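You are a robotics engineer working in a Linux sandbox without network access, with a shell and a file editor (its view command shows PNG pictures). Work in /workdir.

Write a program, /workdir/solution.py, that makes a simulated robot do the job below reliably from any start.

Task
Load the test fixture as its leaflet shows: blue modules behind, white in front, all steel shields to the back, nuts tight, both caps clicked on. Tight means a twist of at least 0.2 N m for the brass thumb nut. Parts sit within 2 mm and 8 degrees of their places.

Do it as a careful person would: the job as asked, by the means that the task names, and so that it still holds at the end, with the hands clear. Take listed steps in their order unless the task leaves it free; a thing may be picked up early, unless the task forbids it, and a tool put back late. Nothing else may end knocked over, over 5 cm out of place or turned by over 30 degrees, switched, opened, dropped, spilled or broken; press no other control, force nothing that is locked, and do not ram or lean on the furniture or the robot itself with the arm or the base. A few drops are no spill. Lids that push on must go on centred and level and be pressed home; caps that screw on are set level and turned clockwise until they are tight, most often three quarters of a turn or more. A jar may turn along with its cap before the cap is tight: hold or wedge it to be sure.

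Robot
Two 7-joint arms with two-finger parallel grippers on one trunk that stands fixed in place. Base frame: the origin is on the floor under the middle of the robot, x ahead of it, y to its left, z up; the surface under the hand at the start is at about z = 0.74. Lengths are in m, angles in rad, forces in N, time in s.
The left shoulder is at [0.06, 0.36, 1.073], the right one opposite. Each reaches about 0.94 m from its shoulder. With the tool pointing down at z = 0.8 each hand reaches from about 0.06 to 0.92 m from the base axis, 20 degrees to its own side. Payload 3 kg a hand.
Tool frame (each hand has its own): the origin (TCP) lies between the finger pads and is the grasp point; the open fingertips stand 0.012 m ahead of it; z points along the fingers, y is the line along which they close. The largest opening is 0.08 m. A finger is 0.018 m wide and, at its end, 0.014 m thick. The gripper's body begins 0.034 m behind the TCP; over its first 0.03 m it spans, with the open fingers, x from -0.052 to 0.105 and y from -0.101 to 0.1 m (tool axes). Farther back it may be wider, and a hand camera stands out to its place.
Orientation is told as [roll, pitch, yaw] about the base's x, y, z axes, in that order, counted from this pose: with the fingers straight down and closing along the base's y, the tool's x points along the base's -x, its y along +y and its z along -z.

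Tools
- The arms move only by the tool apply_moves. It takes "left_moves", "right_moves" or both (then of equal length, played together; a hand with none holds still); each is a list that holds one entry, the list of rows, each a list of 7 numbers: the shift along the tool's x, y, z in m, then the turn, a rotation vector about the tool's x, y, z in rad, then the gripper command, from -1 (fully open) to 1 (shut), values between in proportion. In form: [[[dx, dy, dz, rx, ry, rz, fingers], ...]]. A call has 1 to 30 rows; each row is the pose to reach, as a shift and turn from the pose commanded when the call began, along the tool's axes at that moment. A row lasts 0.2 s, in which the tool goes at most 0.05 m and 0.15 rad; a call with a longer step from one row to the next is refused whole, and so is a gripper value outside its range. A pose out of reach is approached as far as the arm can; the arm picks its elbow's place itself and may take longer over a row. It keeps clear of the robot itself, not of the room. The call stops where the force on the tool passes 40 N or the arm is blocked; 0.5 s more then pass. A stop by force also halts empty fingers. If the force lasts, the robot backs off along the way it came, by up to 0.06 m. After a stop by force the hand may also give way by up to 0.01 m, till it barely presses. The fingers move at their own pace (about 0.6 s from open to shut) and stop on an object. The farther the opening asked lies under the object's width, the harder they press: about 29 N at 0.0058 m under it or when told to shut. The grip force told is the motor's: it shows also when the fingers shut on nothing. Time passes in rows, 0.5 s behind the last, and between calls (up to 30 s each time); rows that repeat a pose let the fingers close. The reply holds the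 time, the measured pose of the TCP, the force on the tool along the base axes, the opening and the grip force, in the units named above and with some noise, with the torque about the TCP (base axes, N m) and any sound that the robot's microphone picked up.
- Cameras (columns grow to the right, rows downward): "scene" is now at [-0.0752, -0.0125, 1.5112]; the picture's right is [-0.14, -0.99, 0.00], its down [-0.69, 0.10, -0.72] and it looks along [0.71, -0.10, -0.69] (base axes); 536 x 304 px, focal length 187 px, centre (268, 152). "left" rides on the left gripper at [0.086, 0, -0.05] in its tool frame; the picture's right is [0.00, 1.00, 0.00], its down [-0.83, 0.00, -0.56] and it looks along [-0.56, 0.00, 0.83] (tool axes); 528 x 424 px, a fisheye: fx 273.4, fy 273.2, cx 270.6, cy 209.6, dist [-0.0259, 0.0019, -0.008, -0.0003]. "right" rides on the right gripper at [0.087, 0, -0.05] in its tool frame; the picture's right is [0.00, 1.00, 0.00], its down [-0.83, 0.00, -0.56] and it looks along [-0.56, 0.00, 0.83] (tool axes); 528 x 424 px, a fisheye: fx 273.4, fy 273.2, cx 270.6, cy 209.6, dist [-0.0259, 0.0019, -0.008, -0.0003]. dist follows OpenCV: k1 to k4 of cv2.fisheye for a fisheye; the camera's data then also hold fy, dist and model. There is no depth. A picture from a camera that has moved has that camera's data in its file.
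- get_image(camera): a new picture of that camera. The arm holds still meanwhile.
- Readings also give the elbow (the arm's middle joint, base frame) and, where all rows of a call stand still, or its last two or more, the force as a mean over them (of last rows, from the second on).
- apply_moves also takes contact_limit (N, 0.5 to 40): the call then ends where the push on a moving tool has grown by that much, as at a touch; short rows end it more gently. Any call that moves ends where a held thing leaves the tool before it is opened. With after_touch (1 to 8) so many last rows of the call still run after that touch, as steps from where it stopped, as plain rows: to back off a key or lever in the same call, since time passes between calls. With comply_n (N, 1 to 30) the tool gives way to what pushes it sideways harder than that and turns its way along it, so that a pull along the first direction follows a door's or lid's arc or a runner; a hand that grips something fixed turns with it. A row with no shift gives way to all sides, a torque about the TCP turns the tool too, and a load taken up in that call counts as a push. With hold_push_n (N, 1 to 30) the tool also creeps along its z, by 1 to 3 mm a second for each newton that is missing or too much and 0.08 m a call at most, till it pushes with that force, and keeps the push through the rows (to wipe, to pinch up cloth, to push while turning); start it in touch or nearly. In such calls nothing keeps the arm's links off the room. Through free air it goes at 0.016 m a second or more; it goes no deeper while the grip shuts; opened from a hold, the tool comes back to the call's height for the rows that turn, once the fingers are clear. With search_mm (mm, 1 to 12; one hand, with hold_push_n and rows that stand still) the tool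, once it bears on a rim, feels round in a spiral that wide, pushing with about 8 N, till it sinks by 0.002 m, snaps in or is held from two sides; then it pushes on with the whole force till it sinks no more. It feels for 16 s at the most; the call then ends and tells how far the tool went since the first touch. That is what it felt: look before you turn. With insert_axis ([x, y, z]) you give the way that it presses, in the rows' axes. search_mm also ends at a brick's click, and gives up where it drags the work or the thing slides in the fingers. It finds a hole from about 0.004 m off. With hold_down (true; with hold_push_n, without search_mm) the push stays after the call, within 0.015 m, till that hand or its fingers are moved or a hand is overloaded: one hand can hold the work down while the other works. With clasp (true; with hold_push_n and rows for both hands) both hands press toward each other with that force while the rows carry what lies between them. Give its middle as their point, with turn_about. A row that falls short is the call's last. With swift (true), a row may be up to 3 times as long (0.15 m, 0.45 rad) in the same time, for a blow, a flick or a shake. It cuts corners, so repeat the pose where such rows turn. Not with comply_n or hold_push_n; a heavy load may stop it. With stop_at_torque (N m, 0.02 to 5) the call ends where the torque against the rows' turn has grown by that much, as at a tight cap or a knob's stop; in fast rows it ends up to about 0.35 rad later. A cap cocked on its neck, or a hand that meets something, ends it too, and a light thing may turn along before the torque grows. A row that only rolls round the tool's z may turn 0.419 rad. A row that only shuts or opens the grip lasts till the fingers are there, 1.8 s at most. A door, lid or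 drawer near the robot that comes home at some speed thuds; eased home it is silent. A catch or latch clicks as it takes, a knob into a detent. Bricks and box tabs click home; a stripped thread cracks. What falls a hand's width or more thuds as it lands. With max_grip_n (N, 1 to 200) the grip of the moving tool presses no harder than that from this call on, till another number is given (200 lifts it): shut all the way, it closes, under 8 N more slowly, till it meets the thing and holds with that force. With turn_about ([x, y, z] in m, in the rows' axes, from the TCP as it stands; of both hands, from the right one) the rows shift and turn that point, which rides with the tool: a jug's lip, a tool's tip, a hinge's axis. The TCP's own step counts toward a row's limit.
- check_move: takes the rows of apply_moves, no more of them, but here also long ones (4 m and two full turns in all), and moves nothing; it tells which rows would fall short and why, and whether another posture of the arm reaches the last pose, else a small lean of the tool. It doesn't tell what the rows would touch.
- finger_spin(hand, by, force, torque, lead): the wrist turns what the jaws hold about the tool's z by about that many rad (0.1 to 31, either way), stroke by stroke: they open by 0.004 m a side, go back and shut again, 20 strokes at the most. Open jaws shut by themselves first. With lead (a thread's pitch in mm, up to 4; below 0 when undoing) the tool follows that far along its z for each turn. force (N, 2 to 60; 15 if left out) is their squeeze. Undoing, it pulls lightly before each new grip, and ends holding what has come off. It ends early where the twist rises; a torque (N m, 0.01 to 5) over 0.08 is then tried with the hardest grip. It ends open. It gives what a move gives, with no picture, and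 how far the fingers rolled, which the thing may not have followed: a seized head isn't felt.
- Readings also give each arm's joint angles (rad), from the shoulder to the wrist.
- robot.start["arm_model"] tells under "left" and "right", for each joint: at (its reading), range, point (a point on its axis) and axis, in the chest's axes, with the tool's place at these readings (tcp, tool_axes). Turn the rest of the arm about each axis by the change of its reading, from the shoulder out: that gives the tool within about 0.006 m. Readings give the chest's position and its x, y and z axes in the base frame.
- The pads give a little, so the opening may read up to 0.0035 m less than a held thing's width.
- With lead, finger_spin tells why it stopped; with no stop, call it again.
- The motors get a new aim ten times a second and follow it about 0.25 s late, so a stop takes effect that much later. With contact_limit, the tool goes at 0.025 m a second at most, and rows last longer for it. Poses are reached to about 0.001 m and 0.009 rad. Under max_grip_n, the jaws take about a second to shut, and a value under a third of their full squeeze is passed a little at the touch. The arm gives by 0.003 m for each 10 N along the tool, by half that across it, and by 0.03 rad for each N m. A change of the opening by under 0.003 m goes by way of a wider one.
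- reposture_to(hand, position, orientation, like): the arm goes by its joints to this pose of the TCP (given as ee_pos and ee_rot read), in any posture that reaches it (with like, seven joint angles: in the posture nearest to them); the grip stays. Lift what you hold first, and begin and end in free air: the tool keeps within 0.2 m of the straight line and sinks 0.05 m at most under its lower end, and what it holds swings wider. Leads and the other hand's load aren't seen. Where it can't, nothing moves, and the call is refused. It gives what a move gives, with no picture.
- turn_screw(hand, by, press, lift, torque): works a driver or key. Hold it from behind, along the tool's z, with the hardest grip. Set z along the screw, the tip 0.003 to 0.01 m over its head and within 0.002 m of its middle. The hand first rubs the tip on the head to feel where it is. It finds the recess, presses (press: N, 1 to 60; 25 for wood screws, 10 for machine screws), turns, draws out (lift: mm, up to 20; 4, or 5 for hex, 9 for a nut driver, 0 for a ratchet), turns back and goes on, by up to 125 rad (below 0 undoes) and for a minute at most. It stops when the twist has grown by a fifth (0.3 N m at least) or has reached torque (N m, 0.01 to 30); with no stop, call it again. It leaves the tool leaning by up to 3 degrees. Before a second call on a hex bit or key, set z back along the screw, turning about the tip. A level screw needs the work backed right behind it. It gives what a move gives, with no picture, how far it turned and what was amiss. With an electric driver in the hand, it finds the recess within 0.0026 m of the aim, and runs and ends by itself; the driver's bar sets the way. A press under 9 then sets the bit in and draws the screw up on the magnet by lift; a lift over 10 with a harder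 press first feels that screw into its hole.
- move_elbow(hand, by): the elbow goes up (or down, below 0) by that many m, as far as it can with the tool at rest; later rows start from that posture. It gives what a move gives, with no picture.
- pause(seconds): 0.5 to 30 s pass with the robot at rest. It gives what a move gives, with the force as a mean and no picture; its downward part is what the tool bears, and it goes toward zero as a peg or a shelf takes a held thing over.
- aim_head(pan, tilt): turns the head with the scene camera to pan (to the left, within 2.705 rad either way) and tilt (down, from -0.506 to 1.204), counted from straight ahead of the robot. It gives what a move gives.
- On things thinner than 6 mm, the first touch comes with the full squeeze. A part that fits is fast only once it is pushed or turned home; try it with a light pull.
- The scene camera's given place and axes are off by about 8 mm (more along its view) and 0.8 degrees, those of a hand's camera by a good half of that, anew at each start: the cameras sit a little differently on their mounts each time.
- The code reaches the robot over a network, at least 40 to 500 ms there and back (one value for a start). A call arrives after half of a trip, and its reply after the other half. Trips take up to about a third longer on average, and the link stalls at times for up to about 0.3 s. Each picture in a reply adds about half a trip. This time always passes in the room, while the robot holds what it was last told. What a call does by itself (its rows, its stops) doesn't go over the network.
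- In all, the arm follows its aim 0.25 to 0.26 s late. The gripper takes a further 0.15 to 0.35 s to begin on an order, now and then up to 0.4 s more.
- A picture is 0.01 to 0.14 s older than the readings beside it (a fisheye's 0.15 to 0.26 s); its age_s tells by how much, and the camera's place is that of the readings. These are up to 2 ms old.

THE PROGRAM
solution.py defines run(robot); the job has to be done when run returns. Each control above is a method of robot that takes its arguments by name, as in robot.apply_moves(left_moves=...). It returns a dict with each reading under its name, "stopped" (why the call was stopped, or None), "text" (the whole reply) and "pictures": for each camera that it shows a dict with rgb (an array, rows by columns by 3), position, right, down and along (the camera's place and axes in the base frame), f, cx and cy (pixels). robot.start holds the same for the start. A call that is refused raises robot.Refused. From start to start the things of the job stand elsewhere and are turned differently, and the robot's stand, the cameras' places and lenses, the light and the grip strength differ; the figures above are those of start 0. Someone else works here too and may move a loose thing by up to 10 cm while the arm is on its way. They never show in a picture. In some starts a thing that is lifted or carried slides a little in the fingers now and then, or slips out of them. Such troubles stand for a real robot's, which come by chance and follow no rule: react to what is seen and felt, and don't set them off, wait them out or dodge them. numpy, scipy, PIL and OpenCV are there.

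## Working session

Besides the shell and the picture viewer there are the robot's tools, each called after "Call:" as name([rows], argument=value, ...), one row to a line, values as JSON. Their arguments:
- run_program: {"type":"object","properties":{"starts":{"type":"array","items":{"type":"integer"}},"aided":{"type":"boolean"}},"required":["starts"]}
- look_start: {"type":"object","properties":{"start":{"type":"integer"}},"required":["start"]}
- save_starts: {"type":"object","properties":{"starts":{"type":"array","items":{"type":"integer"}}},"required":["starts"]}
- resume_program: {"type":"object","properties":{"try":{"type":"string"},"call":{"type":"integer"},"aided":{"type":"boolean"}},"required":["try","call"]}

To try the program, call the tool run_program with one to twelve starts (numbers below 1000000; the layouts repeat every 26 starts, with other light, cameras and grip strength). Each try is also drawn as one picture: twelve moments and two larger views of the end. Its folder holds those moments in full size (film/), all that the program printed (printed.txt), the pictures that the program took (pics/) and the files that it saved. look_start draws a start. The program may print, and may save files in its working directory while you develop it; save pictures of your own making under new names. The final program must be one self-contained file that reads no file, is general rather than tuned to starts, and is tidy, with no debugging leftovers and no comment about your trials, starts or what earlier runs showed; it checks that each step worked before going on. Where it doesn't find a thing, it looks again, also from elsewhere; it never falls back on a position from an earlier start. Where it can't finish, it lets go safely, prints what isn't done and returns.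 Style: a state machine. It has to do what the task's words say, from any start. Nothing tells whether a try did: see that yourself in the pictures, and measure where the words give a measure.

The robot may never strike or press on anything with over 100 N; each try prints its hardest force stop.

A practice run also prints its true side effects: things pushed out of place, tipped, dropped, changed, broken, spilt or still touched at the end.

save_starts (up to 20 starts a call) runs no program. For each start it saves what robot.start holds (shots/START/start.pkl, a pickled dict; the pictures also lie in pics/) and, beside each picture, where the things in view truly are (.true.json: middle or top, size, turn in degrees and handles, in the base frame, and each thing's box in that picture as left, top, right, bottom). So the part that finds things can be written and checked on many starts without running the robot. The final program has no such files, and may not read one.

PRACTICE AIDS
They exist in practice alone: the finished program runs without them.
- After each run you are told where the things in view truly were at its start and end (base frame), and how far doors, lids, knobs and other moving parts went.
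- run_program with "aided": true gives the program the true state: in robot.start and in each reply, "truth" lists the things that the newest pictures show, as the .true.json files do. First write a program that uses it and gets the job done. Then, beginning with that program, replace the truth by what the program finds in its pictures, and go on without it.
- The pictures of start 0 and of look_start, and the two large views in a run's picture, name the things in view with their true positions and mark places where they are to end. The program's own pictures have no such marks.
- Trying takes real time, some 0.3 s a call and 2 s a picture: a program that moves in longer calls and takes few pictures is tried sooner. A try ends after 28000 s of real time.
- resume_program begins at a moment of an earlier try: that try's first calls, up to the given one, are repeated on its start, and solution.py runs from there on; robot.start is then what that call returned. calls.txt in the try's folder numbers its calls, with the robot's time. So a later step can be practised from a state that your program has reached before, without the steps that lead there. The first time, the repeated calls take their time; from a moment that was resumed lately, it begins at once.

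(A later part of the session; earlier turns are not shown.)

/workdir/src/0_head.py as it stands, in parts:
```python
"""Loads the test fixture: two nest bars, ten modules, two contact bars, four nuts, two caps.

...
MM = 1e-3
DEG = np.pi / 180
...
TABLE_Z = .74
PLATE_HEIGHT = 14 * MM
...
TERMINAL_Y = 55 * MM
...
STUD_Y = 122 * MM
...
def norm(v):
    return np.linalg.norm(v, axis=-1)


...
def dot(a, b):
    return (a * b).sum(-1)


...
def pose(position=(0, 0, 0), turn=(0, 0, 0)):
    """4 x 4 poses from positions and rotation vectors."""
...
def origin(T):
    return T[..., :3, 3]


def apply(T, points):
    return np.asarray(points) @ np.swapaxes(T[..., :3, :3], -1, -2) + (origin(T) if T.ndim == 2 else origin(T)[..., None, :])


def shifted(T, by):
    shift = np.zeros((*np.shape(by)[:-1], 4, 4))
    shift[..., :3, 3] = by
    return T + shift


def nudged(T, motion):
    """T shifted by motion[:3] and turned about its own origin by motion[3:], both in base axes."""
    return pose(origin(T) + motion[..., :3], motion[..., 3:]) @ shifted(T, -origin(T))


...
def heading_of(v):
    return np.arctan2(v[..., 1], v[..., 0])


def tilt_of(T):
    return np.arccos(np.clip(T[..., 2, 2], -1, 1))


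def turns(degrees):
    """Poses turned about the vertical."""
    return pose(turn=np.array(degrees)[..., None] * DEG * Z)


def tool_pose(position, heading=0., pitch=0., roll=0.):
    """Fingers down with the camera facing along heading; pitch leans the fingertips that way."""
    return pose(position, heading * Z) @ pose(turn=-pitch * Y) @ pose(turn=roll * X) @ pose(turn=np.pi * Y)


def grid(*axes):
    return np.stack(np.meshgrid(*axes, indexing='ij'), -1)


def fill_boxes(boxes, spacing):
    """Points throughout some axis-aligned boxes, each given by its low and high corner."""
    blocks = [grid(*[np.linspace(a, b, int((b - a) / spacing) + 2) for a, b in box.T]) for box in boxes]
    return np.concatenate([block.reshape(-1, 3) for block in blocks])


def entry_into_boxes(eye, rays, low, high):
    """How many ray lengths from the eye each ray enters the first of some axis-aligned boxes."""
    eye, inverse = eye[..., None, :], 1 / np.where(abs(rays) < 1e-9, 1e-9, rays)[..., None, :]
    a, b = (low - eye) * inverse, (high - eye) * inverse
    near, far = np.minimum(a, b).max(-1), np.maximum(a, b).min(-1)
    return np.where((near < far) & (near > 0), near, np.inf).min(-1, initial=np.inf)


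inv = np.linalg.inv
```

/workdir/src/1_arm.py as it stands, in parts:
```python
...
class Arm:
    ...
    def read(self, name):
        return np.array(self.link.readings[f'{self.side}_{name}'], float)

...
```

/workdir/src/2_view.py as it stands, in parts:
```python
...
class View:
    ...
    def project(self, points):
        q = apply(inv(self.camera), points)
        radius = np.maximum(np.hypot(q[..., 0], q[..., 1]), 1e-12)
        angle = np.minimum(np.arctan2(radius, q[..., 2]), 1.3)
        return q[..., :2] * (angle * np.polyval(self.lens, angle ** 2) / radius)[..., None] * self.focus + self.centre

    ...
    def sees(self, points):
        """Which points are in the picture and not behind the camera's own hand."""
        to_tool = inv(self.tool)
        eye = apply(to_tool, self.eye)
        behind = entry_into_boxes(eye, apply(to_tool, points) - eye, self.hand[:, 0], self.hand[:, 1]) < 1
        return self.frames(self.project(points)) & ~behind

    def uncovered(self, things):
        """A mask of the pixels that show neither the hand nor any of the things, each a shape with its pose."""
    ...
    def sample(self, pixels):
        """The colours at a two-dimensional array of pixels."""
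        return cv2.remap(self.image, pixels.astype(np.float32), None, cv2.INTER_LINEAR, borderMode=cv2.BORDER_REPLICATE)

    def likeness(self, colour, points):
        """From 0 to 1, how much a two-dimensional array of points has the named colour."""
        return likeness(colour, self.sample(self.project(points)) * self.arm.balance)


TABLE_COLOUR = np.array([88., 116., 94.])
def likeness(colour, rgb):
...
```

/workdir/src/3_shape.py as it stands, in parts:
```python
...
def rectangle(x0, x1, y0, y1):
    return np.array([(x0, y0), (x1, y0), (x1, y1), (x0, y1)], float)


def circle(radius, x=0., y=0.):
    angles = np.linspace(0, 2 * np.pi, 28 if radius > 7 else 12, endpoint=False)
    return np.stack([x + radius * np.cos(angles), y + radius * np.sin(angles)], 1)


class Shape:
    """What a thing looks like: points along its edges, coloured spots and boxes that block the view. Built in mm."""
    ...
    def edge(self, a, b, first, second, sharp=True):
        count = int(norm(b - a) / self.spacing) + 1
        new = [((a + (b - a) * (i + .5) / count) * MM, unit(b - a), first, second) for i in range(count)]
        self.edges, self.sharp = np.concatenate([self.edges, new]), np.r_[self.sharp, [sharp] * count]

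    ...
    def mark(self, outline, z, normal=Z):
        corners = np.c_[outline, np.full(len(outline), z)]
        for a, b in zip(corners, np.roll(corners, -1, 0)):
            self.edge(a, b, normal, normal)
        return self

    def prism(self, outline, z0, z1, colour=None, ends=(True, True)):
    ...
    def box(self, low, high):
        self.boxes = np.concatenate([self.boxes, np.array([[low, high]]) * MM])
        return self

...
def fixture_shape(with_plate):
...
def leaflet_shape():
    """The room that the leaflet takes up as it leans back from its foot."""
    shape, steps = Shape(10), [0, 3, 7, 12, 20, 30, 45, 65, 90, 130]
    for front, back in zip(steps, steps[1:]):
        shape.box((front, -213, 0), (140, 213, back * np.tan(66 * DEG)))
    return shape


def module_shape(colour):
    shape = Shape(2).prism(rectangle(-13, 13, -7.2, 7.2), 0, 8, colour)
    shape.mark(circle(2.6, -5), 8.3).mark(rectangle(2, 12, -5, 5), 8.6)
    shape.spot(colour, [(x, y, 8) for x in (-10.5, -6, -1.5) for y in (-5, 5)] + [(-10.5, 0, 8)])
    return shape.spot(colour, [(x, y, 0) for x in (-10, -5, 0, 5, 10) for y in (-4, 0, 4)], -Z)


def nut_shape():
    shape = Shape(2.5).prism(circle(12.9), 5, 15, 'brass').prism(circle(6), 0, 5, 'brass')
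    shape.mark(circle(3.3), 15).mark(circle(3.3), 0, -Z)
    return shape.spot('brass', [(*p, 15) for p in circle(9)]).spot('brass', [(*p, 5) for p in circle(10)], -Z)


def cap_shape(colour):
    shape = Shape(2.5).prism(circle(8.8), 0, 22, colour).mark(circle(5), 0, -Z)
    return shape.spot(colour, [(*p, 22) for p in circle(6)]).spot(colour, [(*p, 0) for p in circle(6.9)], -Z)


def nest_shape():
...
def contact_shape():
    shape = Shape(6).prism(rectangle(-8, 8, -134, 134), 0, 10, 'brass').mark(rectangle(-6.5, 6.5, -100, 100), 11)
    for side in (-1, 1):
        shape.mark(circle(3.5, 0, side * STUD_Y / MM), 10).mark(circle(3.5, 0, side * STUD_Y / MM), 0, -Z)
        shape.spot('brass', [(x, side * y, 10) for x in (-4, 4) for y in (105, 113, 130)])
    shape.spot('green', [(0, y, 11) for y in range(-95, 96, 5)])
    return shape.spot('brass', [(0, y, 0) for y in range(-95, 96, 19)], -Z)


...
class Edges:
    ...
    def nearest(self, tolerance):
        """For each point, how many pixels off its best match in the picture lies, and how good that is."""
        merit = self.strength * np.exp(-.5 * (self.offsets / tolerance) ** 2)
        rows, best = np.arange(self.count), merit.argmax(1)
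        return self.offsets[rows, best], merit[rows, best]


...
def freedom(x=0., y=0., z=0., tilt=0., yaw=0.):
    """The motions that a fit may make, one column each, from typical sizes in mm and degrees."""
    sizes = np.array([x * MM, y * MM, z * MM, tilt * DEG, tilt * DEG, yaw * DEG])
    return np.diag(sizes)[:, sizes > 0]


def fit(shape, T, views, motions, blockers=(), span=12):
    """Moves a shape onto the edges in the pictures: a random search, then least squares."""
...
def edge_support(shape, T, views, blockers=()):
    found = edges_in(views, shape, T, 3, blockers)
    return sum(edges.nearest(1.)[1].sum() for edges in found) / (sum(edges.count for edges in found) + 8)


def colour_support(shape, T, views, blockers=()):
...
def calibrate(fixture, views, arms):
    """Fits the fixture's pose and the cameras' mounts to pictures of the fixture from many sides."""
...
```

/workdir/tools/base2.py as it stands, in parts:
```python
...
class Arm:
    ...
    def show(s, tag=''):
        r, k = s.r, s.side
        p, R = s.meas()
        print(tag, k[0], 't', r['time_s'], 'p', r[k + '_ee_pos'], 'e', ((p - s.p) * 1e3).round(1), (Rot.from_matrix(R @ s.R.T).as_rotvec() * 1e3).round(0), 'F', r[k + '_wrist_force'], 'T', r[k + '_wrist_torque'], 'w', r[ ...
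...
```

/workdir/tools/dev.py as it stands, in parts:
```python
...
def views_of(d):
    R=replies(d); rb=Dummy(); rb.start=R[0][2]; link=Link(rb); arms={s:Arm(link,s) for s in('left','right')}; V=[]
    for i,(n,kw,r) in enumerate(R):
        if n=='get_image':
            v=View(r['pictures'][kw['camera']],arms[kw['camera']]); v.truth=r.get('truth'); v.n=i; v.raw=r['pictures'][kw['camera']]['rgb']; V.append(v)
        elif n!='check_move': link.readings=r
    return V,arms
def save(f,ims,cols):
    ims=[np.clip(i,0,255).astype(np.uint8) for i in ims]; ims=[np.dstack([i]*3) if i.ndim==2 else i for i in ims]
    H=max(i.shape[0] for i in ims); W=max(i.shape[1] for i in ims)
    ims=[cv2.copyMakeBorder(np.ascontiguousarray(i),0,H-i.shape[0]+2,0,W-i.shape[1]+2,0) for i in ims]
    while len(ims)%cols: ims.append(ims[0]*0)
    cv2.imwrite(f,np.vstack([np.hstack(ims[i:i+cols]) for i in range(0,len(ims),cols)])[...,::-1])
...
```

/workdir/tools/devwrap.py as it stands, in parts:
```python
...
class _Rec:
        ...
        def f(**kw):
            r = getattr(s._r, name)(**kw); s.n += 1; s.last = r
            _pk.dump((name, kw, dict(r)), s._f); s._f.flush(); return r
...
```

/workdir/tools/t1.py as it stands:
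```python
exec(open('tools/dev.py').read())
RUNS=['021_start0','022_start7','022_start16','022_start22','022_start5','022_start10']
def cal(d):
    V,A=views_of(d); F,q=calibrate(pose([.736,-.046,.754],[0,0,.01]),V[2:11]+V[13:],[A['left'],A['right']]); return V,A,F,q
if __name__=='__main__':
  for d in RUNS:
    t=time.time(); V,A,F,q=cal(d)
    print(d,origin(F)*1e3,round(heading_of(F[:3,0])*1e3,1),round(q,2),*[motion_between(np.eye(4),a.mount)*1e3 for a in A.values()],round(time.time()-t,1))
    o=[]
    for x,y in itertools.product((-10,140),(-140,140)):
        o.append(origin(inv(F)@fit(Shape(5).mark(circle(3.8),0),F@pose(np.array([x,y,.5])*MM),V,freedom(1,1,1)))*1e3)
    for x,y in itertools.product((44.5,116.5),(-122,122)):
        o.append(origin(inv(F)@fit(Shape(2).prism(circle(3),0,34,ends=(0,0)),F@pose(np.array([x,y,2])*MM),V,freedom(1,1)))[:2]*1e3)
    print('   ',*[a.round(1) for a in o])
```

View /workdir/view/a.png

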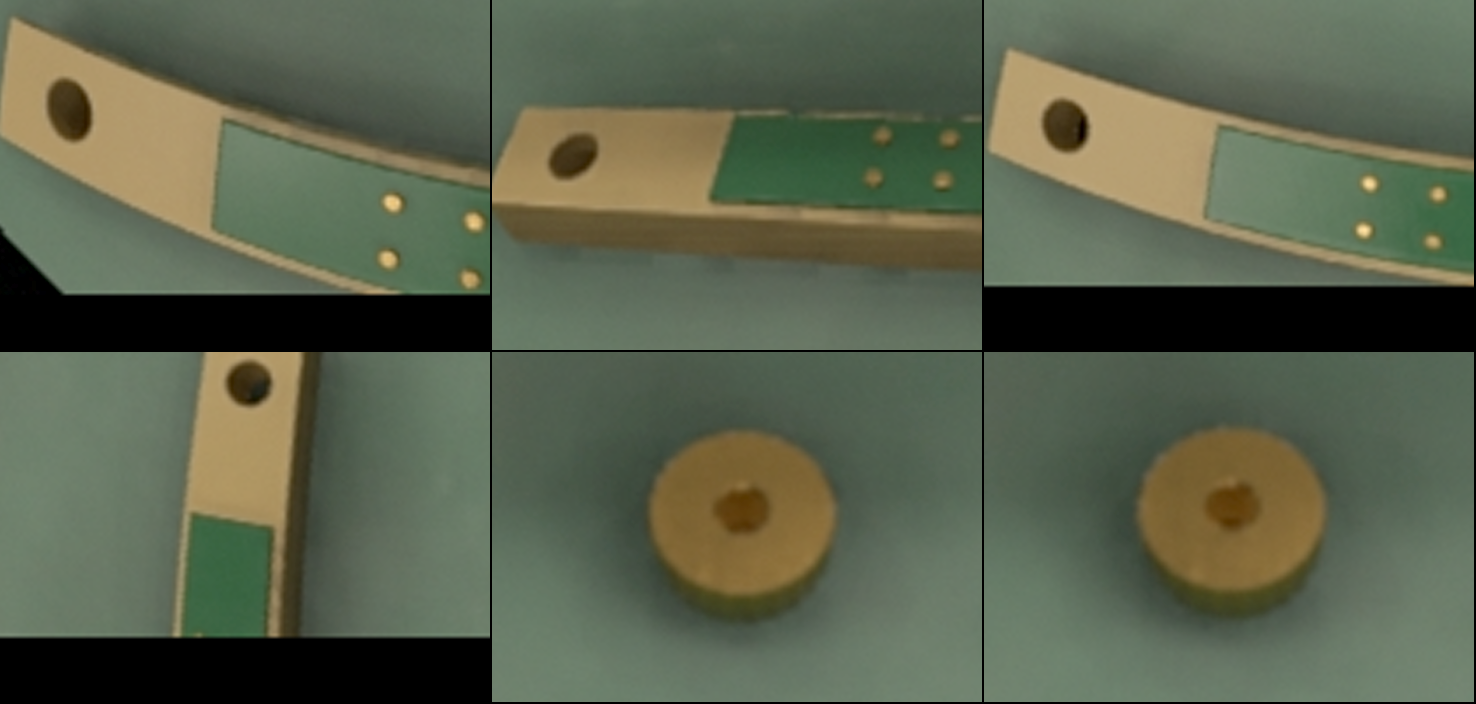

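```bash
cd /workdir && python3 - <<'E'
p='src/3_shape.py'; s=open(p).read()
s=s.replace("prism(circle(12.9), 5, 15, 'brass')","prism(circle(12.6), 5, 15, 'brass')").replace("circle(3.3)","circle(3.1)")
s=s.replace("prism(rectangle(-8, 8, -134, 134), 0, 10, 'brass').mark(rectangle(-6.5, 6.5, -100, 100), 11)","prism(rectangle(-8, 8, -134, 134), .7, 10, 'brass').mark(rectangle(-6.7, 6.7, -100, 100), 10.5)").replace("circle(3.5, 0, side","circle(3.65, 0, side")
open(p,'w').write(s)
E
cat > src/4_kinds.py <<'E'


# ------------------------------------------------------------------------------------------- the parts and their grasps

def finger_points():
    """Points on the outside of both fingers with the gripper shut, and the way that each opens."""
    tip = fill_boxes(np.array([[(-9, 0, 12), (9, 13, 12)]]) * MM, 4.6 * MM)[::2]
    back = np.array([(x, y, z) for x in (-9, -3, 3, 9) for y, z in ((17, -4), (21, -14), (26, -26))]) * MM
    finger = np.r_[tip, back]
    return np.r_[finger, finger * [1, -1, 1]], np.repeat([Y, -Y], len(finger), 0)


def palm_points():
    """Points on the gripper's body, its camera and the wrist."""
    boxes = np.array([[(-20, -100, -60), (20, 100, -35)], [(30, -13, -80), (112, 13, -50)]]) * MM
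    wrist = np.array([(*p, z) for p in circle(48)[::2] for z in (-110, -160)]) * MM
    return np.r_[fill_boxes(boxes * [1, 1, .5], 16 * MM) * [1, 1, 2], wrist]


(FINGERS, FINGER_WAYS), PALM = finger_points(), palm_points()
GRASP = np.dtype([('tool', float, (4, 4)), ('width', float), ('opening', float), ('cost', float), ('seats', bool)])


def fingers_at(opening):
    return FINGERS + FINGER_WAYS * np.asarray(opening)[..., None, None] / 2


def grasps_at(x, y, floor, headings, width, play=11, cost=0., seats=(), roll=0):
    """Grasps of a part at every pitch, the fingertips down to floor (mm and degrees, in the part's frame).

    seats: the pitches, either way, at which the part can go into the fixture.
    """
    grasps = []
    for heading, pitch in itertools.product(headings, range(-45, 31, 5)):
        T = tool_pose((x * MM, y * MM, 0), heading * DEG, pitch * DEG, roll * DEG)
        T = shifted(T, -8 * MM * np.sin(roll * DEG) * turns(heading)[:3, 1])
        T = shifted(T, (floor * MM - apply(T, fingers_at((width + play) * MM))[:, 2].min()) * Z)
        grasps.append((T, width * MM, (width + play) * MM, cost + .3 * (pitch / 45) ** 2, abs(pitch) in seats))
    return grasps


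def module_grasps():
    return (grasps_at(0, 0, 1.8, (0, 180), 14.4, seats=(20, 25, 30)) + grasps_at(0, 0, 4, (0, 180), 14.4, cost=.5)
            + grasps_at(0, 0, 1.8, (90, 270), 26, 10, .3) + grasps_at(0, 0, 4.4, (90, 270), 26, 8, .7))


def nut_grasps():
    around = range(0, 360, 20)
    return grasps_at(0, 0, 2.5, around, 25, 14, seats=range(26)) + grasps_at(0, 0, 8, around, 25, 9, .6)


def cap_grasps():
    around = range(0, 360, 20)
    return grasps_at(0, 0, 7, around, 17.2, 14, seats=(0, 5, 10)) + grasps_at(0, 0, 15.5, around, 17.2, 9, .6)


def nest_grasps():
    grasps = []
    for side in (-1, 1):
        grasps += grasps_at(0, side * STUD_Y / MM, 9.5, (0, 180), 24, 12, seats=range(31))
        for x in (-10, 10):
            grasps += grasps_at(x, side * STUD_Y / MM, 9.5, (0, 180), 24, 12, .6)
    for y in (-57, -19, 19, 57):
        grasps += grasps_at(0, y, 1.8, (90, 270), 34, 12, abs(y) / 40)
    return grasps


def contact_grasps():
    grasps = []
    for side, y, roll in itertools.product((-1, 1), (19, 57, 95), (-10, 0, 10)):
        grasps += grasps_at(0, side * y, 1.6, (90, 270), 15.6, 11, y / 500 + abs(roll) / 40, range(16), roll)
    return grasps


def ring_around(points, gap):
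    """Points round the outline of others, at their middle height."""
    low, high = points.min(0), points.max(0)
    ring = np.c_[circle(8) / abs(circle(8)).max(1, keepdims=True), np.zeros(len(circle(8)))]
    return (low + high) / 2 + ring * ((high - low) / 2 + gap)


class Kind:
    """A sort of part. seatings: the turns in degrees with which it fits its place."""

    def __init__(self, name, colour, shape, grasps, seatings):
        self.name, self.colour, self.shape = name, colour, shape
        self.grasps, self.seatings = np.array(grasps, GRASP), turns(seatings)
        self.bounds = np.array([shape.boxes[:, 0].min(0), shape.boxes[:, 1].max(0)])
        self.middle, self.corners = self.bounds.mean(0), fill_boxes([self.bounds], 1.)
        self.cloud = fill_boxes([self.bounds], 10 * MM)
        self.is_bar, self.is_round = self.bounds[1, 1] > .1, len(seatings) > 2
        rolled = [pose(turn=angle * DEG * X) for angle in (0, 90, 180) + ((270,) if len(seatings) == 1 else ())]
        self.rests = [shifted(T, -np.r_[apply(T, self.middle)[:2], apply(T, np.r_[self.corners, [0 * Z]])[:, 2].min()])
                      for T in rolled]

    def signs(self, rest):
        """Colours to be expected (weight over 0) or not at points in and round the part as it lies on this side."""
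        body = apply(rest, self.corners)
        if self.name == 'contact bar':
            ends = apply(rest, grid([-5, 5], [-130, -112, -103, 103, 112, 130], [8]).reshape(-1, 3) * MM)
            board = apply(rest, grid([0], np.linspace(-90, 90, 10), [8]).reshape(-1, 3) * MM)
            return [('brass', ends, 1.), ('brass', ring_around(body, 7 * MM), -.6), ('table', board, -.3)]
        reach = (self.bounds[1] - self.middle - 2.5 * MM) * [1, 1, .8]
        if self.is_round:
            core = np.c_[circle(1), np.tile([-1, 1], 6)]
        else:
            core = grid([-1, 1], np.linspace(-1, 1, 14), [0]) if self.is_bar else grid([-1, -.3, .3, 1], [-1, 1], [-1, 1])
        core = apply(rest, self.middle + reach * core.reshape(-1, 3))
        return [(self.colour, core, 1.), (self.colour, ring_around(body, 7 * MM)[::1 if self.is_bar else 2], -.6)]

    def misfit(self, T, goal):
        """How far the part's corners at most are from the goal, in the seating that is nearest."""
        points = np.outer(self.bounds[:, 2], Z) if self.is_round else self.corners
        return norm(apply(goal @ self.seatings, points) - apply(T, points)).max(-1).min()


ANY_WAY = range(0, 360, 10)
NEST = Kind('nest bar', 'pale', nest_shape(), nest_grasps(), (0, 180))
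CONTACT = Kind('contact bar', 'brass', contact_shape(), contact_grasps(), (0, 180))
BLUE = Kind('blue module', 'blue', module_shape('blue'), module_grasps(), (0,))
WHITE = Kind('white module', 'pale', module_shape('pale'), module_grasps(), (0,))
NUT = Kind('thumb nut', 'brass', nut_shape(), nut_grasps(), ANY_WAY)
RED = Kind('red cap', 'red', cap_shape('red'), cap_grasps(), ANY_WAY)
YELLOW = Kind('yellow cap', 'yellow', cap_shape('yellow'), cap_grasps(), ANY_WAY)
E
cat > src/5_search.py <<'E'


# ------------------------------------------------------------------------------------------- finding things

class Relief:
    """A map of how high some things, each a shape with its pose, stand over each place on the table."""
    CELL, CORNER = 2 * MM, np.array([.44, -.76])
    CELLS = grid(np.arange(340), np.arange(720)) * CELL + CORNER

    def __init__(self, table, things):
        self.table, self.heights = table, np.full(self.CELLS.shape[:2], table, np.float32)
        for shape, T in things:
            rows, columns = self.index(apply(T, fill_boxes(shape.boxes, 1.)))
            area = np.s_[rows.min():rows.max() + 1, columns.min():columns.max() + 1]
            above = apply(inv(T), np.insert(self.CELLS[area], 2, 2., -1))
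            tops = 2. - entry_into_boxes(above, -T[2, :3], shape.boxes[:, 0], shape.boxes[:, 1])
            self.heights[area] = np.maximum(self.heights[area], tops)
        self.widened = cv2.dilate(self.heights, cv2.getStructuringElement(cv2.MORPH_ELLIPSE, (9, 9)))

    @classmethod
    def index(cls, points):
        cells = ((points[..., :2] - cls.CORNER) / cls.CELL + .5).astype(int)
        return tuple(np.clip(cells[..., axis], 0, cls.CELLS.shape[axis] - 1) for axis in (0, 1))

    def depth(self, points, widened=False):
        """How deep the deepest of each set of points lies in the things; below 0 if they are clear."""
        return ((self.widened if widened else self.heights)[self.index(points)] - points[..., 2]).max(-1)

    def support(self, points):
        """The height of the surface that lies under most of each set of points."""
        return np.percentile(self.heights[self.index(points)], 45, axis=-1, method='lower')

    def admits(self, tools, openings):
        """In which of these poses the hand touches nothing."""
        return (self.depth(apply(tools, fingers_at(openings))) < -.4 * MM) & (self.depth(apply(tools, PALM), True) < -2 * MM)


class Evidence:
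    """Where some pictures show each colour, leaving out what known things cover."""

    def __init__(self, views, things):
        self.views, self.masks, self.layers = views, [view.uncovered(things) for view in views], {}

    def of(self, colour, points):
        if colour not in self.layers:
            self.layers[colour] = [np.dstack([likeness(colour, view.image * view.arm.balance) * mask, mask]).astype(np.float32)
                                   for view, mask in zip(self.views, self.masks)]
        total = 0
        for view, layer in zip(self.views, self.layers[colour]):
            sight = view.eye - points
            weight = (sight[..., 2] / 16) ** 2 / dot(sight, sight) ** 3
            total = total + cv2.remap(layer, view.project(points).astype(np.float32), None, cv2.INTER_LINEAR) * weight[..., None]
        return total[..., 0] / (total[..., 1] + .02)

    def score(self, signs, poses):
        return sum(weight * self.of(colour, apply(poses, points)).mean(-1) for colour, points, weight in signs)

    def search(self, signs, places, yaws, motions, count):
        """Up to count poses near the places at which the signs show best, each with its score."""
        def best_apart(poses, count):
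            scores, kept = self.score(signs, poses), []
            while len(kept) < count and scores.max() > .1:
                kept.append((scores.max(), poses[scores.argmax()]))
                scores[(abs(apply(inv(kept[-1][1]), origin(poses)))[:, :2] < extent).all(1)] = 0
            return kept

        (colour, points, _), random = signs[0], np.random.default_rng(1)
        extent = abs(points).max(0)[:2] + 4 * MM
        shown = np.concatenate([self.of(colour, some[None] + points.mean(0) * Z)[0] for some in np.array_split(places, 4)])
        places = random.permutation(places[shown > .5])[:3600 // len(yaws)]
        if not len(places):
            return []
        poses = shifted(turns(yaws), places[:, None]).reshape(-1, 4, 4)
        poses = poses @ pose(-points[random.integers(len(points), size=len(poses))] * [1, 1, 0])
        poses = np.array([T for _, T in best_apart(poses, 3 * count + 5)] or poses[:1])
        for spread in (1.5, 1, 1, .6, .4, .2):
            steps = spread * random.normal(size=(len(poses), 30, motions.shape[1])) * (np.arange(30) > 0)[:, None]
            trials = nudged(poses[:, None], steps @ motions.T)
            poses = trials[np.arange(len(poses)), self.score(signs, trials.reshape(-1, 4, 4)).reshape(-1, 30).argmax(1)]
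        return best_apart(poses, count)


def slab_signs(x0, x1, half, z):
    """The signs of a dark slab, in mm."""
    inside = grid(np.linspace(x0 + 4, x1 - 4, 4), np.linspace(4 - half, half - 4, 7), [z]).reshape(-1, 3) * MM
    return [('dark', inside, 1.), ('dark', ring_around(inside, 9 * MM), -1.)]


def find_fixture(views):
    """The pose of the dark plate with a red and a yellow terminal, or None."""
    discs = [(colour, np.c_[circle(9, 0, side * TERMINAL_Y / MM)[::4], np.zeros(7)] * MM, .5)
             for colour, side in (('red', 1), ('yellow', -1))]
    places = np.insert(Relief.CELLS[::2, ::2].reshape(-1, 2), 2, TABLE_Z + PLATE_HEIGHT, 1)
    found = Evidence(views, []).search(discs + slab_signs(-20, 150, 150, 0), places, range(-40, 41, 4), freedom(4, 4, yaw=2), 1)
    return found[0][1] if found and found[0][0] > 1.1 else None


def find_furniture(views, relief, things, on_table):
    """The leaflet and the modules' tray, each as a shape with its pose, as far as they show."""
    places = np.insert(Relief.CELLS[::3, ::3][on_table[::3, ::3]], 2, relief.table, 1)
    foot = grid([2], np.linspace(-205, 205, 16), [5]).reshape(-1, 3) * MM
    rims = np.array([(x, y, 2.14 * x) for x in (8, 16, 24, 32) for y in (-207, 207)]) * MM
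    leaflet = [('pale', np.r_[foot, rims], 1.), ('pale', np.r_[foot * [-3, 1, 0], rims * [1, 1.05, 1]], -1.)]
    found = []
    for shape, signs, yaws in ((leaflet_shape(), leaflet, range(-30, 31, 5)),
                               (Shape(9).box((-56, -114, 0), (56, 114, 4)), slab_signs(-55, 55, 113, 4), range(0, 180, 15))):
        matches = Evidence(views, things + found).search(signs, places, yaws, freedom(6, 9, yaw=2.5), 2)
        found += [(shape, T) for score, T in matches[:1] if score > .4]
    return found


def find_table(views):
    """For each cell of a relief, how far it lies inside the green table's edge."""
    shown = Evidence(views, []).of('table', np.insert(Relief.CELLS, 2, TABLE_Z, -1)) > .5
    labels, _ = ndimage.label(ndimage.binary_opening(shown, iterations=3))
    inside = np.zeros(labels.shape, np.uint8)
    if labels.any():
        cells = np.argwhere(labels == np.bincount(labels[labels > 0]).argmax())
        cv2.fillConvexPoly(inside, cv2.convexHull(cells[:, ::-1].astype(np.int32)), 1)
    return ndimage.distance_transform_edt(inside) * Relief.CELL


def resemblance(kind, T, views, blockers):
    """From 0 to about 1, how well the pictures bear out that a part lies so."""
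    match = edge_support(kind.shape, T, views, blockers) * (.3 + colour_support(kind.shape, T, views, blockers))
    if kind in (BLUE, WHITE) and tilt_of(T) < 45 * DEG:
        rings = apply(T, np.array([np.c_[circle(radius, -5), np.full(12, 8.3)] for radius in (1.4, 4.2)]) * MM)
        lens, around = np.mean([np.median(view.sample(view.project(rings))[..., 2], 1) for view in views], 0)
        match += .3 * np.clip(1 - lens / around, -.1, .4) - .06
    return match


def find_parts(kind, views, places, relief, known, count=1, fallen=False):
    """The best sightings of a kind of part at the places, each a resemblance and a pose. fallen: also tilted or tipped."""
    covering = [(shape, T) for shape, T in known if shape is not NEST.shape or kind.colour == 'pale']
    evidence, sightings = Evidence(views, covering), []
    places = np.c_[places, relief.heights[Relief.index(places)]]
    for rest, loose in itertools.product(kind.rests if fallen else kind.rests[:1], (0, 1) if fallen else (0,)):
        turnable = not kind.is_round or abs(rest[2, 2]) < .5
        angle, signs = (1.5 if kind.is_bar else 12), kind.signs(rest)
        yaws = range(0, 180, 4 if kind.is_bar else 30) if turnable else [0]
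        coarse = freedom(3, 3, loose * (10 if kind.is_bar else 3), 3 * loose * kind.is_bar, angle * turnable)
        for _, T in evidence.search(signs, places, yaws, coarse, count + 1):
            near = sorted(views, key=lambda view: norm(view.eye - origin(T)) + ~view.sees(origin(T)))[:4]
            blockers = [(shape, U) for shape, U in known if norm(origin(U) - origin(T)) < .2]
            fine = freedom(2.5, 2.5, 2 * loose, loose * angle, angle * turnable * (.5 if kind.is_bar else 1))
            sided = turnable and not (kind.is_bar and abs(rest[2, 2]) > .5)
            for turn in turns(range(0, 360, 45 if kind.is_round else 180) if sided else [0]):
                U = fit(kind.shape, T @ turn @ rest, near, fine, blockers, span=16)
                sightings.append((resemblance(kind, U, near, blockers) - .04 * loose - .04 * (rest[2, 2] < .5), U))
    kept = []
    for match, T in sorted(sightings, key=lambda sighting: -sighting[0]):
        if all((abs(apply(inv(U) @ T, kind.middle) - kind.middle) > 1.5 * (kind.bounds[1] - kind.middle)).any() for _, U in kept):
            kept.append((match, T))
    return kept[:count]
E
cat > tools/t6.py <<'E'
__name__='x'; exec(open('tools/t1.py').read())
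def markings():
    s=Shape(5)
    for side in (-1,1):
        s.prism(circle(13,0,side*55),0,1).prism(circle(4,0,side*55),0,13)
    return s.box((-14,-36,0),(-2,36,.5)).box((138,-46,0),(149,46,.5))
ims=[]
for d in sys.argv[1:] or RUNS:
    V,A=views_of(d); S=V[:4]+V[11:15]
    for a in A.values():
        px=np.concatenate([v.image[v.uncovered([])>0][::20] for v in S if v.arm is a]); l=np.log(px+6); px=px[(2*l[:,1]-l[:,0]-l[:,2]>.25)]
        a.balance=TABLE_COLOUR/np.median(px,0)
    t=time.time(); F=find_fixture(S[2:4]); print(d,A['left'].balance,A['right'].balance,origin(F)*1e3,heading_of(F[:3,0]),time.time()-t)
    F,q=calibrate(F,V[2:11]+V[13:],[A['left'],A['right']]); t=time.time()
    tz=origin(F)[2]-PLATE_HEIGHT; things=[(fixture_shape(True),F)]; inset=find_table(S); fur=find_furniture(S,Relief(tz,things),things,inset>0); print(len(fur),time.time()-t)
    R=Relief(tz,things+fur); known=[(markings(),F),fur[0]]; parts=[]
    for k,n in ((NEST,2),(CONTACT,2),(BLUE,5),(NUT,4),(WHITE,5),(RED,1),(YELLOW,1)):
        t=time.time(); f=find_parts(k,S,Relief.CELLS[::2,::2][inset[::2,::2]>.004],R,known+parts,n+1); parts+=[(k.shape,T) for m,T in f[:n]]
        print('  ',k.name,[(round(float(m),2),int(heading_of(T[:3,0])/DEG)) for m,T in f],round(time.time()-t,1))
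    R=Relief(tz,things+fur+parts); P=np.dstack([Relief.CELLS,np.minimum(R.heights,.76)]); acc=0;W=0
    for v in S:
        s=v.sees(P); sight=v.eye-P; w=s*(sight[...,2]/norm(sight)**3)**6
        acc=acc+v.sample(v.project(P))*w[...,None]; W=W+w
    im=acc/(W[...,None]+1e-9); im[(cv2.dilate(R.heights,np.ones((3,3)))-R.heights>.003)]=(255,0,255); im[(inset>0)&(inset<.003)]=(0,255,255); ims.append(im[::-1,::-1])
save('view/a.png',ims,2)
E
python3 tools/t6.py
```

```text
021_start0 [1.04 1.11 1.12] [0.98 1.05 1.07] [726.09 -53.78 754.  ] -0.011865451625208127 0.30742359161376953
2 2.7358627319335938
   nest bar [(0.81, 169), (0.73, 179), (0.33, 89)] 1.4
   contact bar [(0.74, 176), (0.62, 173), (0.08, 150)] 1.5
   blue module [(0.71, -9), (0.69, -8), (0.68, -9), (0.65, -9), (0.58, -2)] 1.1
   thumb nut [(1.02, 0), (0.96, 0), (0.93, 0), (0.91, 0), (0.25, 0)] 0.9
   white module [(0.74, 167), (0.73, 169), (0.73, 171), (0.7, 169), (0.64, 166), (0.3, -105)] 1.6
   red cap [(0.84, 0)] 0.6
   yellow cap [(0.84, 0)] 0.6
022_start7 [1.27 1.27 1.21] [1.22 1.26 1.19] [736.99 -52.56 754.  ] -0.004879558519654367 0.20821356773376465
2 2.048764228820801
   nest bar [(0.78, 1), (0.75, 23), (0.33, 90)] 1.1
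   contact bar [(0.71, 176), (0.68, 175), (0.08, 159)] 1.1
   blue module [(0.83, 0), (0.81, 1), (0.76, -6), (0.76, 0), (0.75, -2)] 1.0
   thumb nut [(0.98, 0), (0.98, 0), (0.93, 0), (0.9, 0), (0.28, 0)] 0.8
   white module [(0.87, 176), (0.87, 178), (0.86, 177), (0.84, -179), (0.83, -178), (0.26, -92)] 1.5
   red cap [(0.97, 0)] 0.5
   yellow cap [(0.85, 0)] 0.5
022_start16 [1.14 1.15 1.15] [0.99 1.06 1.09] [727.09 -50.   754.  ] 0.0029635280130398964 0.2415318489074707
2 2.434643030166626
   nest bar [(0.57, 168), (0.56, 3), (0.21, 5)] 1.4
   contact bar [(0.56, 9), (0.42, 6), (0.15, 179)] 1.3
   blue module [(0.79, 21), (0.76, 17), (0.75, 17), (0.74, 14), (0.74, 18)] 1.0
   thumb nut [(1.03, 0), (0.99, 0), (0.92, 0), (0.92, 0), (0.28, 0)] 0.7
   white module [(0.8, -160), (0.8, -162), (0.8, -160), (0.79, -162), (0.79, -160), (0.11, -89)] 1.5
   red cap [(0.89, 0)] 0.5
   yellow cap [(0.86, 0)] 0.5
022_start22 [1.29 1.29 1.32] [1.11 1.2  1.27] [732.96 -51.17 754.  ] -0.011538854213013653 0.2416830062866211
2 2.4489283561706543
   nest bar [(0.73, 0), (0.37, 16), (0.26, 89)] 1.6
   contact bar [(0.66, 161), (0.66, -2), (0.13, 149)] 1.4
   blue module [(0.87, -3), (0.86, -1), (0.85, -4), (0.85, -3), (0.83, -1)] 1.0
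   thumb nut [(1.08, 0), (1.03, 0), (1.03, 0), (0.97, 0), (0.24, 0)] 0.8
   white module [(0.89, 176), (0.89, 177), (0.87, 176), (0.85, 179), (0.83, -179), (0.37, 177)] 1.5
   red cap [(0.98, 0)] 0.5
   yellow cap [(1.0, 0)] 0.5
022_start5 [1.05 1.12 1.19] [0.99 1.04 1.08] [732.93 -56.51 754.  ] 0.015114315951206912 0.24154901504516602
2 2.2811994552612305
   nest bar [(0.82, 9), (0.73, 0), (0.35, 90)] 1.2
   contact bar [(0.73, 0), (0.69, 177), (0.13, 10)] 1.2
   blue module [(0.74, -17), (0.69, -17), (0.68, -19), (0.67, -15), (0.26, -100)] 1.1
   thumb nut [(0.94, 0), (0.93, 0), (0.84, 0), (0.83, 0), (0.29, 0)] 0.6
   white module [(0.87, 163), (0.82, 163), (0.79, 160), (0.78, 164), (0.77, 162), (0.25, 166)] 1.4
   red cap [(0.87, 0)] 0.4
   yellow cap [(0.87, 0)] 0.5
022_start10 [1.03 1.   0.95] [1.29 1.27 1.23] [736.31 -46.28 754.  ] -0.01623342912788543 0.23897647857666016
2 2.349750280380249
   nest bar [(0.66, 179), (0.36, 162), (0.09, 120)] 1.1
   contact bar [(0.61, 4), (0.55, 14), (0.06, 166)] 1.1
   blue module [(0.7, -6), (0.68, -10), (0.66, -12), (0.66, -9), (0.61, -1)] 0.7
   thumb nut [(0.92, 0), (0.91, 0), (0.9, 0), (0.89, 0), (0.3, 0)] 0.6
   white module [(0.75, 172), (0.75, 170), (0.74, 168), (0.73, 171), (0.64, 168), (0.38, -18)] 1.2
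   red cap [(0.95, 0)] 0.4
   yellow cap [(0.85, 0)] 0.4
```

View /workdir/view/a.png

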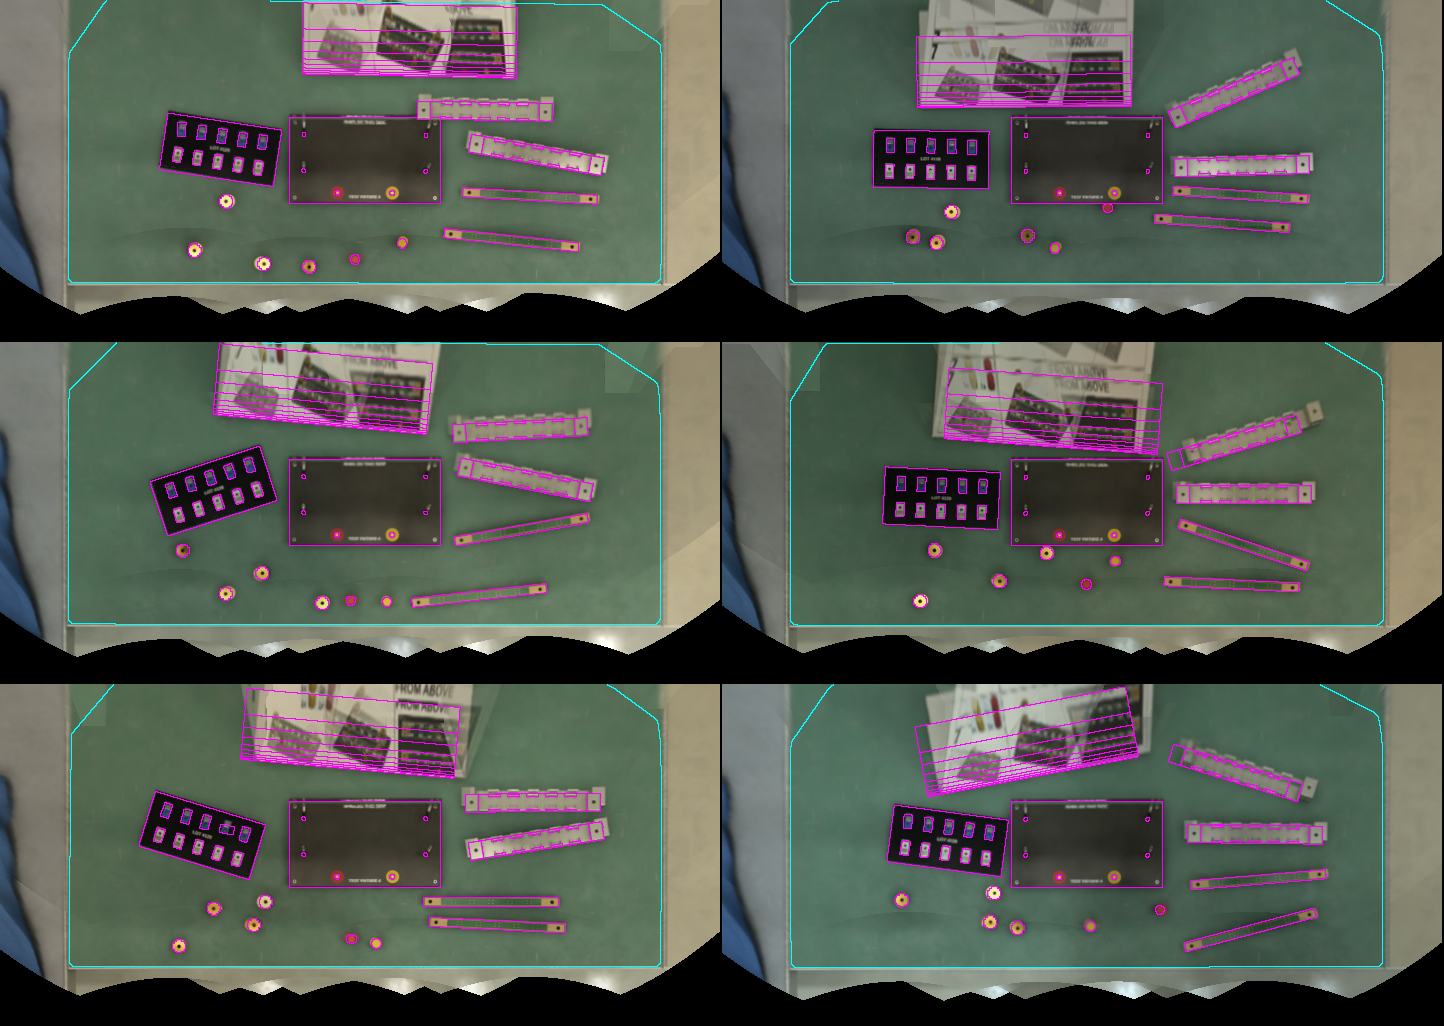

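```bash
cd /workdir && python3 - <<'E'
p='src/5_search.py'; s=open(p).read()
s=s.replace('''        for spread in (1.5, 1, 1, .6, .4, .2):
            steps = spread * random.normal(size=(len(poses), 30, motions.shape[1])) * (np.arange(30) > 0)[:, None]
            trials = nudged(poses[:, None], steps @ motions.T)
''','''        for spread in (2, 2, 1.5, 1, 1, .6, .3):
            steps = random.normal(size=(len(poses), 30, motions.shape[1])) * np.linspace(0, spread, 30)[:, None] @ motions.T
            trials = poses[:, None] @ pose(steps[..., :3], steps[..., 3:])
''')
s=s.replace('''    rims = np.array([(x, y, 2.14 * x) for x in (8, 16, 24, 32) for y in (-207, 207)]) * MM
    leaflet = [('pale', np.r_[foot, rims], 1.), ('pale', np.r_[foot * [-3, 1, 0], rims * [1, 1.05, 1]], -1.)]
''','''    rims = np.array([(x, side * y, 2.14 * x) for x in (8, 24) for y in (180, 194, 207) for side in (-1, 1)]) * MM
    leaflet = [('pale', foot, 1.), ('pale', foot * [-3, 1, 0], -1.), ('table', rims, -.5), ('table', rims * [1, 1.19, 1], .5)]
''')
s=s.replace("freedom(6, 9, yaw=2.5), 2)\n        found += [(shape, T) for score, T in matches[:1] if score > .4]","freedom(5, 16, yaw=2.5), 2)\n        found += [(shape, T) for score, T in matches[:1] if score > .6]")
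s=s.replace("coarse = freedom(3, 3, loose","coarse = freedom(3, 14 if kind.is_bar else 3, loose").replace("1.5 if kind.is_bar else 12)","1.5 if kind.is_bar else 15)").replace("45 if kind.is_round else 180)","180 if kind.is_bar else 45 if kind.is_round else 90)")
open(p,'w').write(s)
E
python3 tools/t6.py | grep -v "cap\|nut\|^2\|^02"
```

```text
1 2.6355884075164795
   nest bar [(0.82, 169), (0.73, 0), (0.33, 90)] 1.3
   contact bar [(0.74, 176), (0.62, 173), (0.06, 172)] 1.3
   blue module [(0.58, -7), (0.57, -2), (0.55, -7), (0.54, -11), (0.54, 1)] 1.3
   white module [(0.57, -3), (0.56, 6), (0.54, 170), (0.52, 176), (0.51, 178), (0.28, 7)] 1.7
   nest bar [(0.78, 1), (0.75, 23), (0.29, 90)] 1.3
   contact bar [(0.71, 176), (0.68, 175), (0.1, 159)] 1.2
   blue module [(0.83, 0), (0.81, 2), (0.76, -5), (0.75, 1), (0.75, -1)] 1.2
   white module [(0.88, 178), (0.87, 178), (0.86, 177), (0.83, -179), (0.83, -179), (0.11, -90)] 2.2
   nest bar [(0.57, 168), (0.56, 2), (0.17, 90)] 1.3
   contact bar [(0.56, 9), (0.42, 6), (0.1, 0)] 1.2
   blue module [(0.79, 21), (0.76, 19), (0.74, 13), (0.74, 18), (0.72, 20)] 1.3
   white module [(0.81, -160), (0.8, -159), (0.8, -162), (0.79, -163), (0.79, -160), (0.11, -86)] 2.0
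1 1.7194726467132568
   nest bar [(0.73, 0), (0.66, 16), (0.25, 90)] 0.9
   contact bar [(0.67, 161), (0.66, -2), (0.12, 147)] 0.9
   blue module [(0.69, -2), (0.65, -2), (0.62, -6), (0.61, 0), (0.54, -8)] 1.0
   white module [(0.67, 177), (0.62, 7), (0.61, -179), (0.6, 179), (0.59, 176), (0.32, -88)] 1.9
   nest bar [(0.82, 9), (0.75, 0), (0.31, 90)] 1.1
   contact bar [(0.73, 0), (0.69, 177), (0.14, 10)] 0.9
   blue module [(0.74, -18), (0.68, -19), (0.68, -17), (0.68, -18), (0.68, -17)] 1.0
   white module [(0.87, 163), (0.82, 163), (0.79, 161), (0.78, 165), (0.78, 160), (0.17, 176)] 2.0
1 2.7550342082977295
   nest bar [(0.66, 179), (0.58, 162), (0.1, 13)] 1.4
   contact bar [(0.61, 4), (0.55, 15), (0.06, 166)] 1.1
   blue module [(0.57, -2), (0.53, -2), (0.51, -2), (0.47, -13), (0.36, 173)] 1.4
   white module [(0.57, 161), (0.56, 5), (0.55, 165), (0.55, 165), (0.54, 170), (0.12, -178)] 2.2
```

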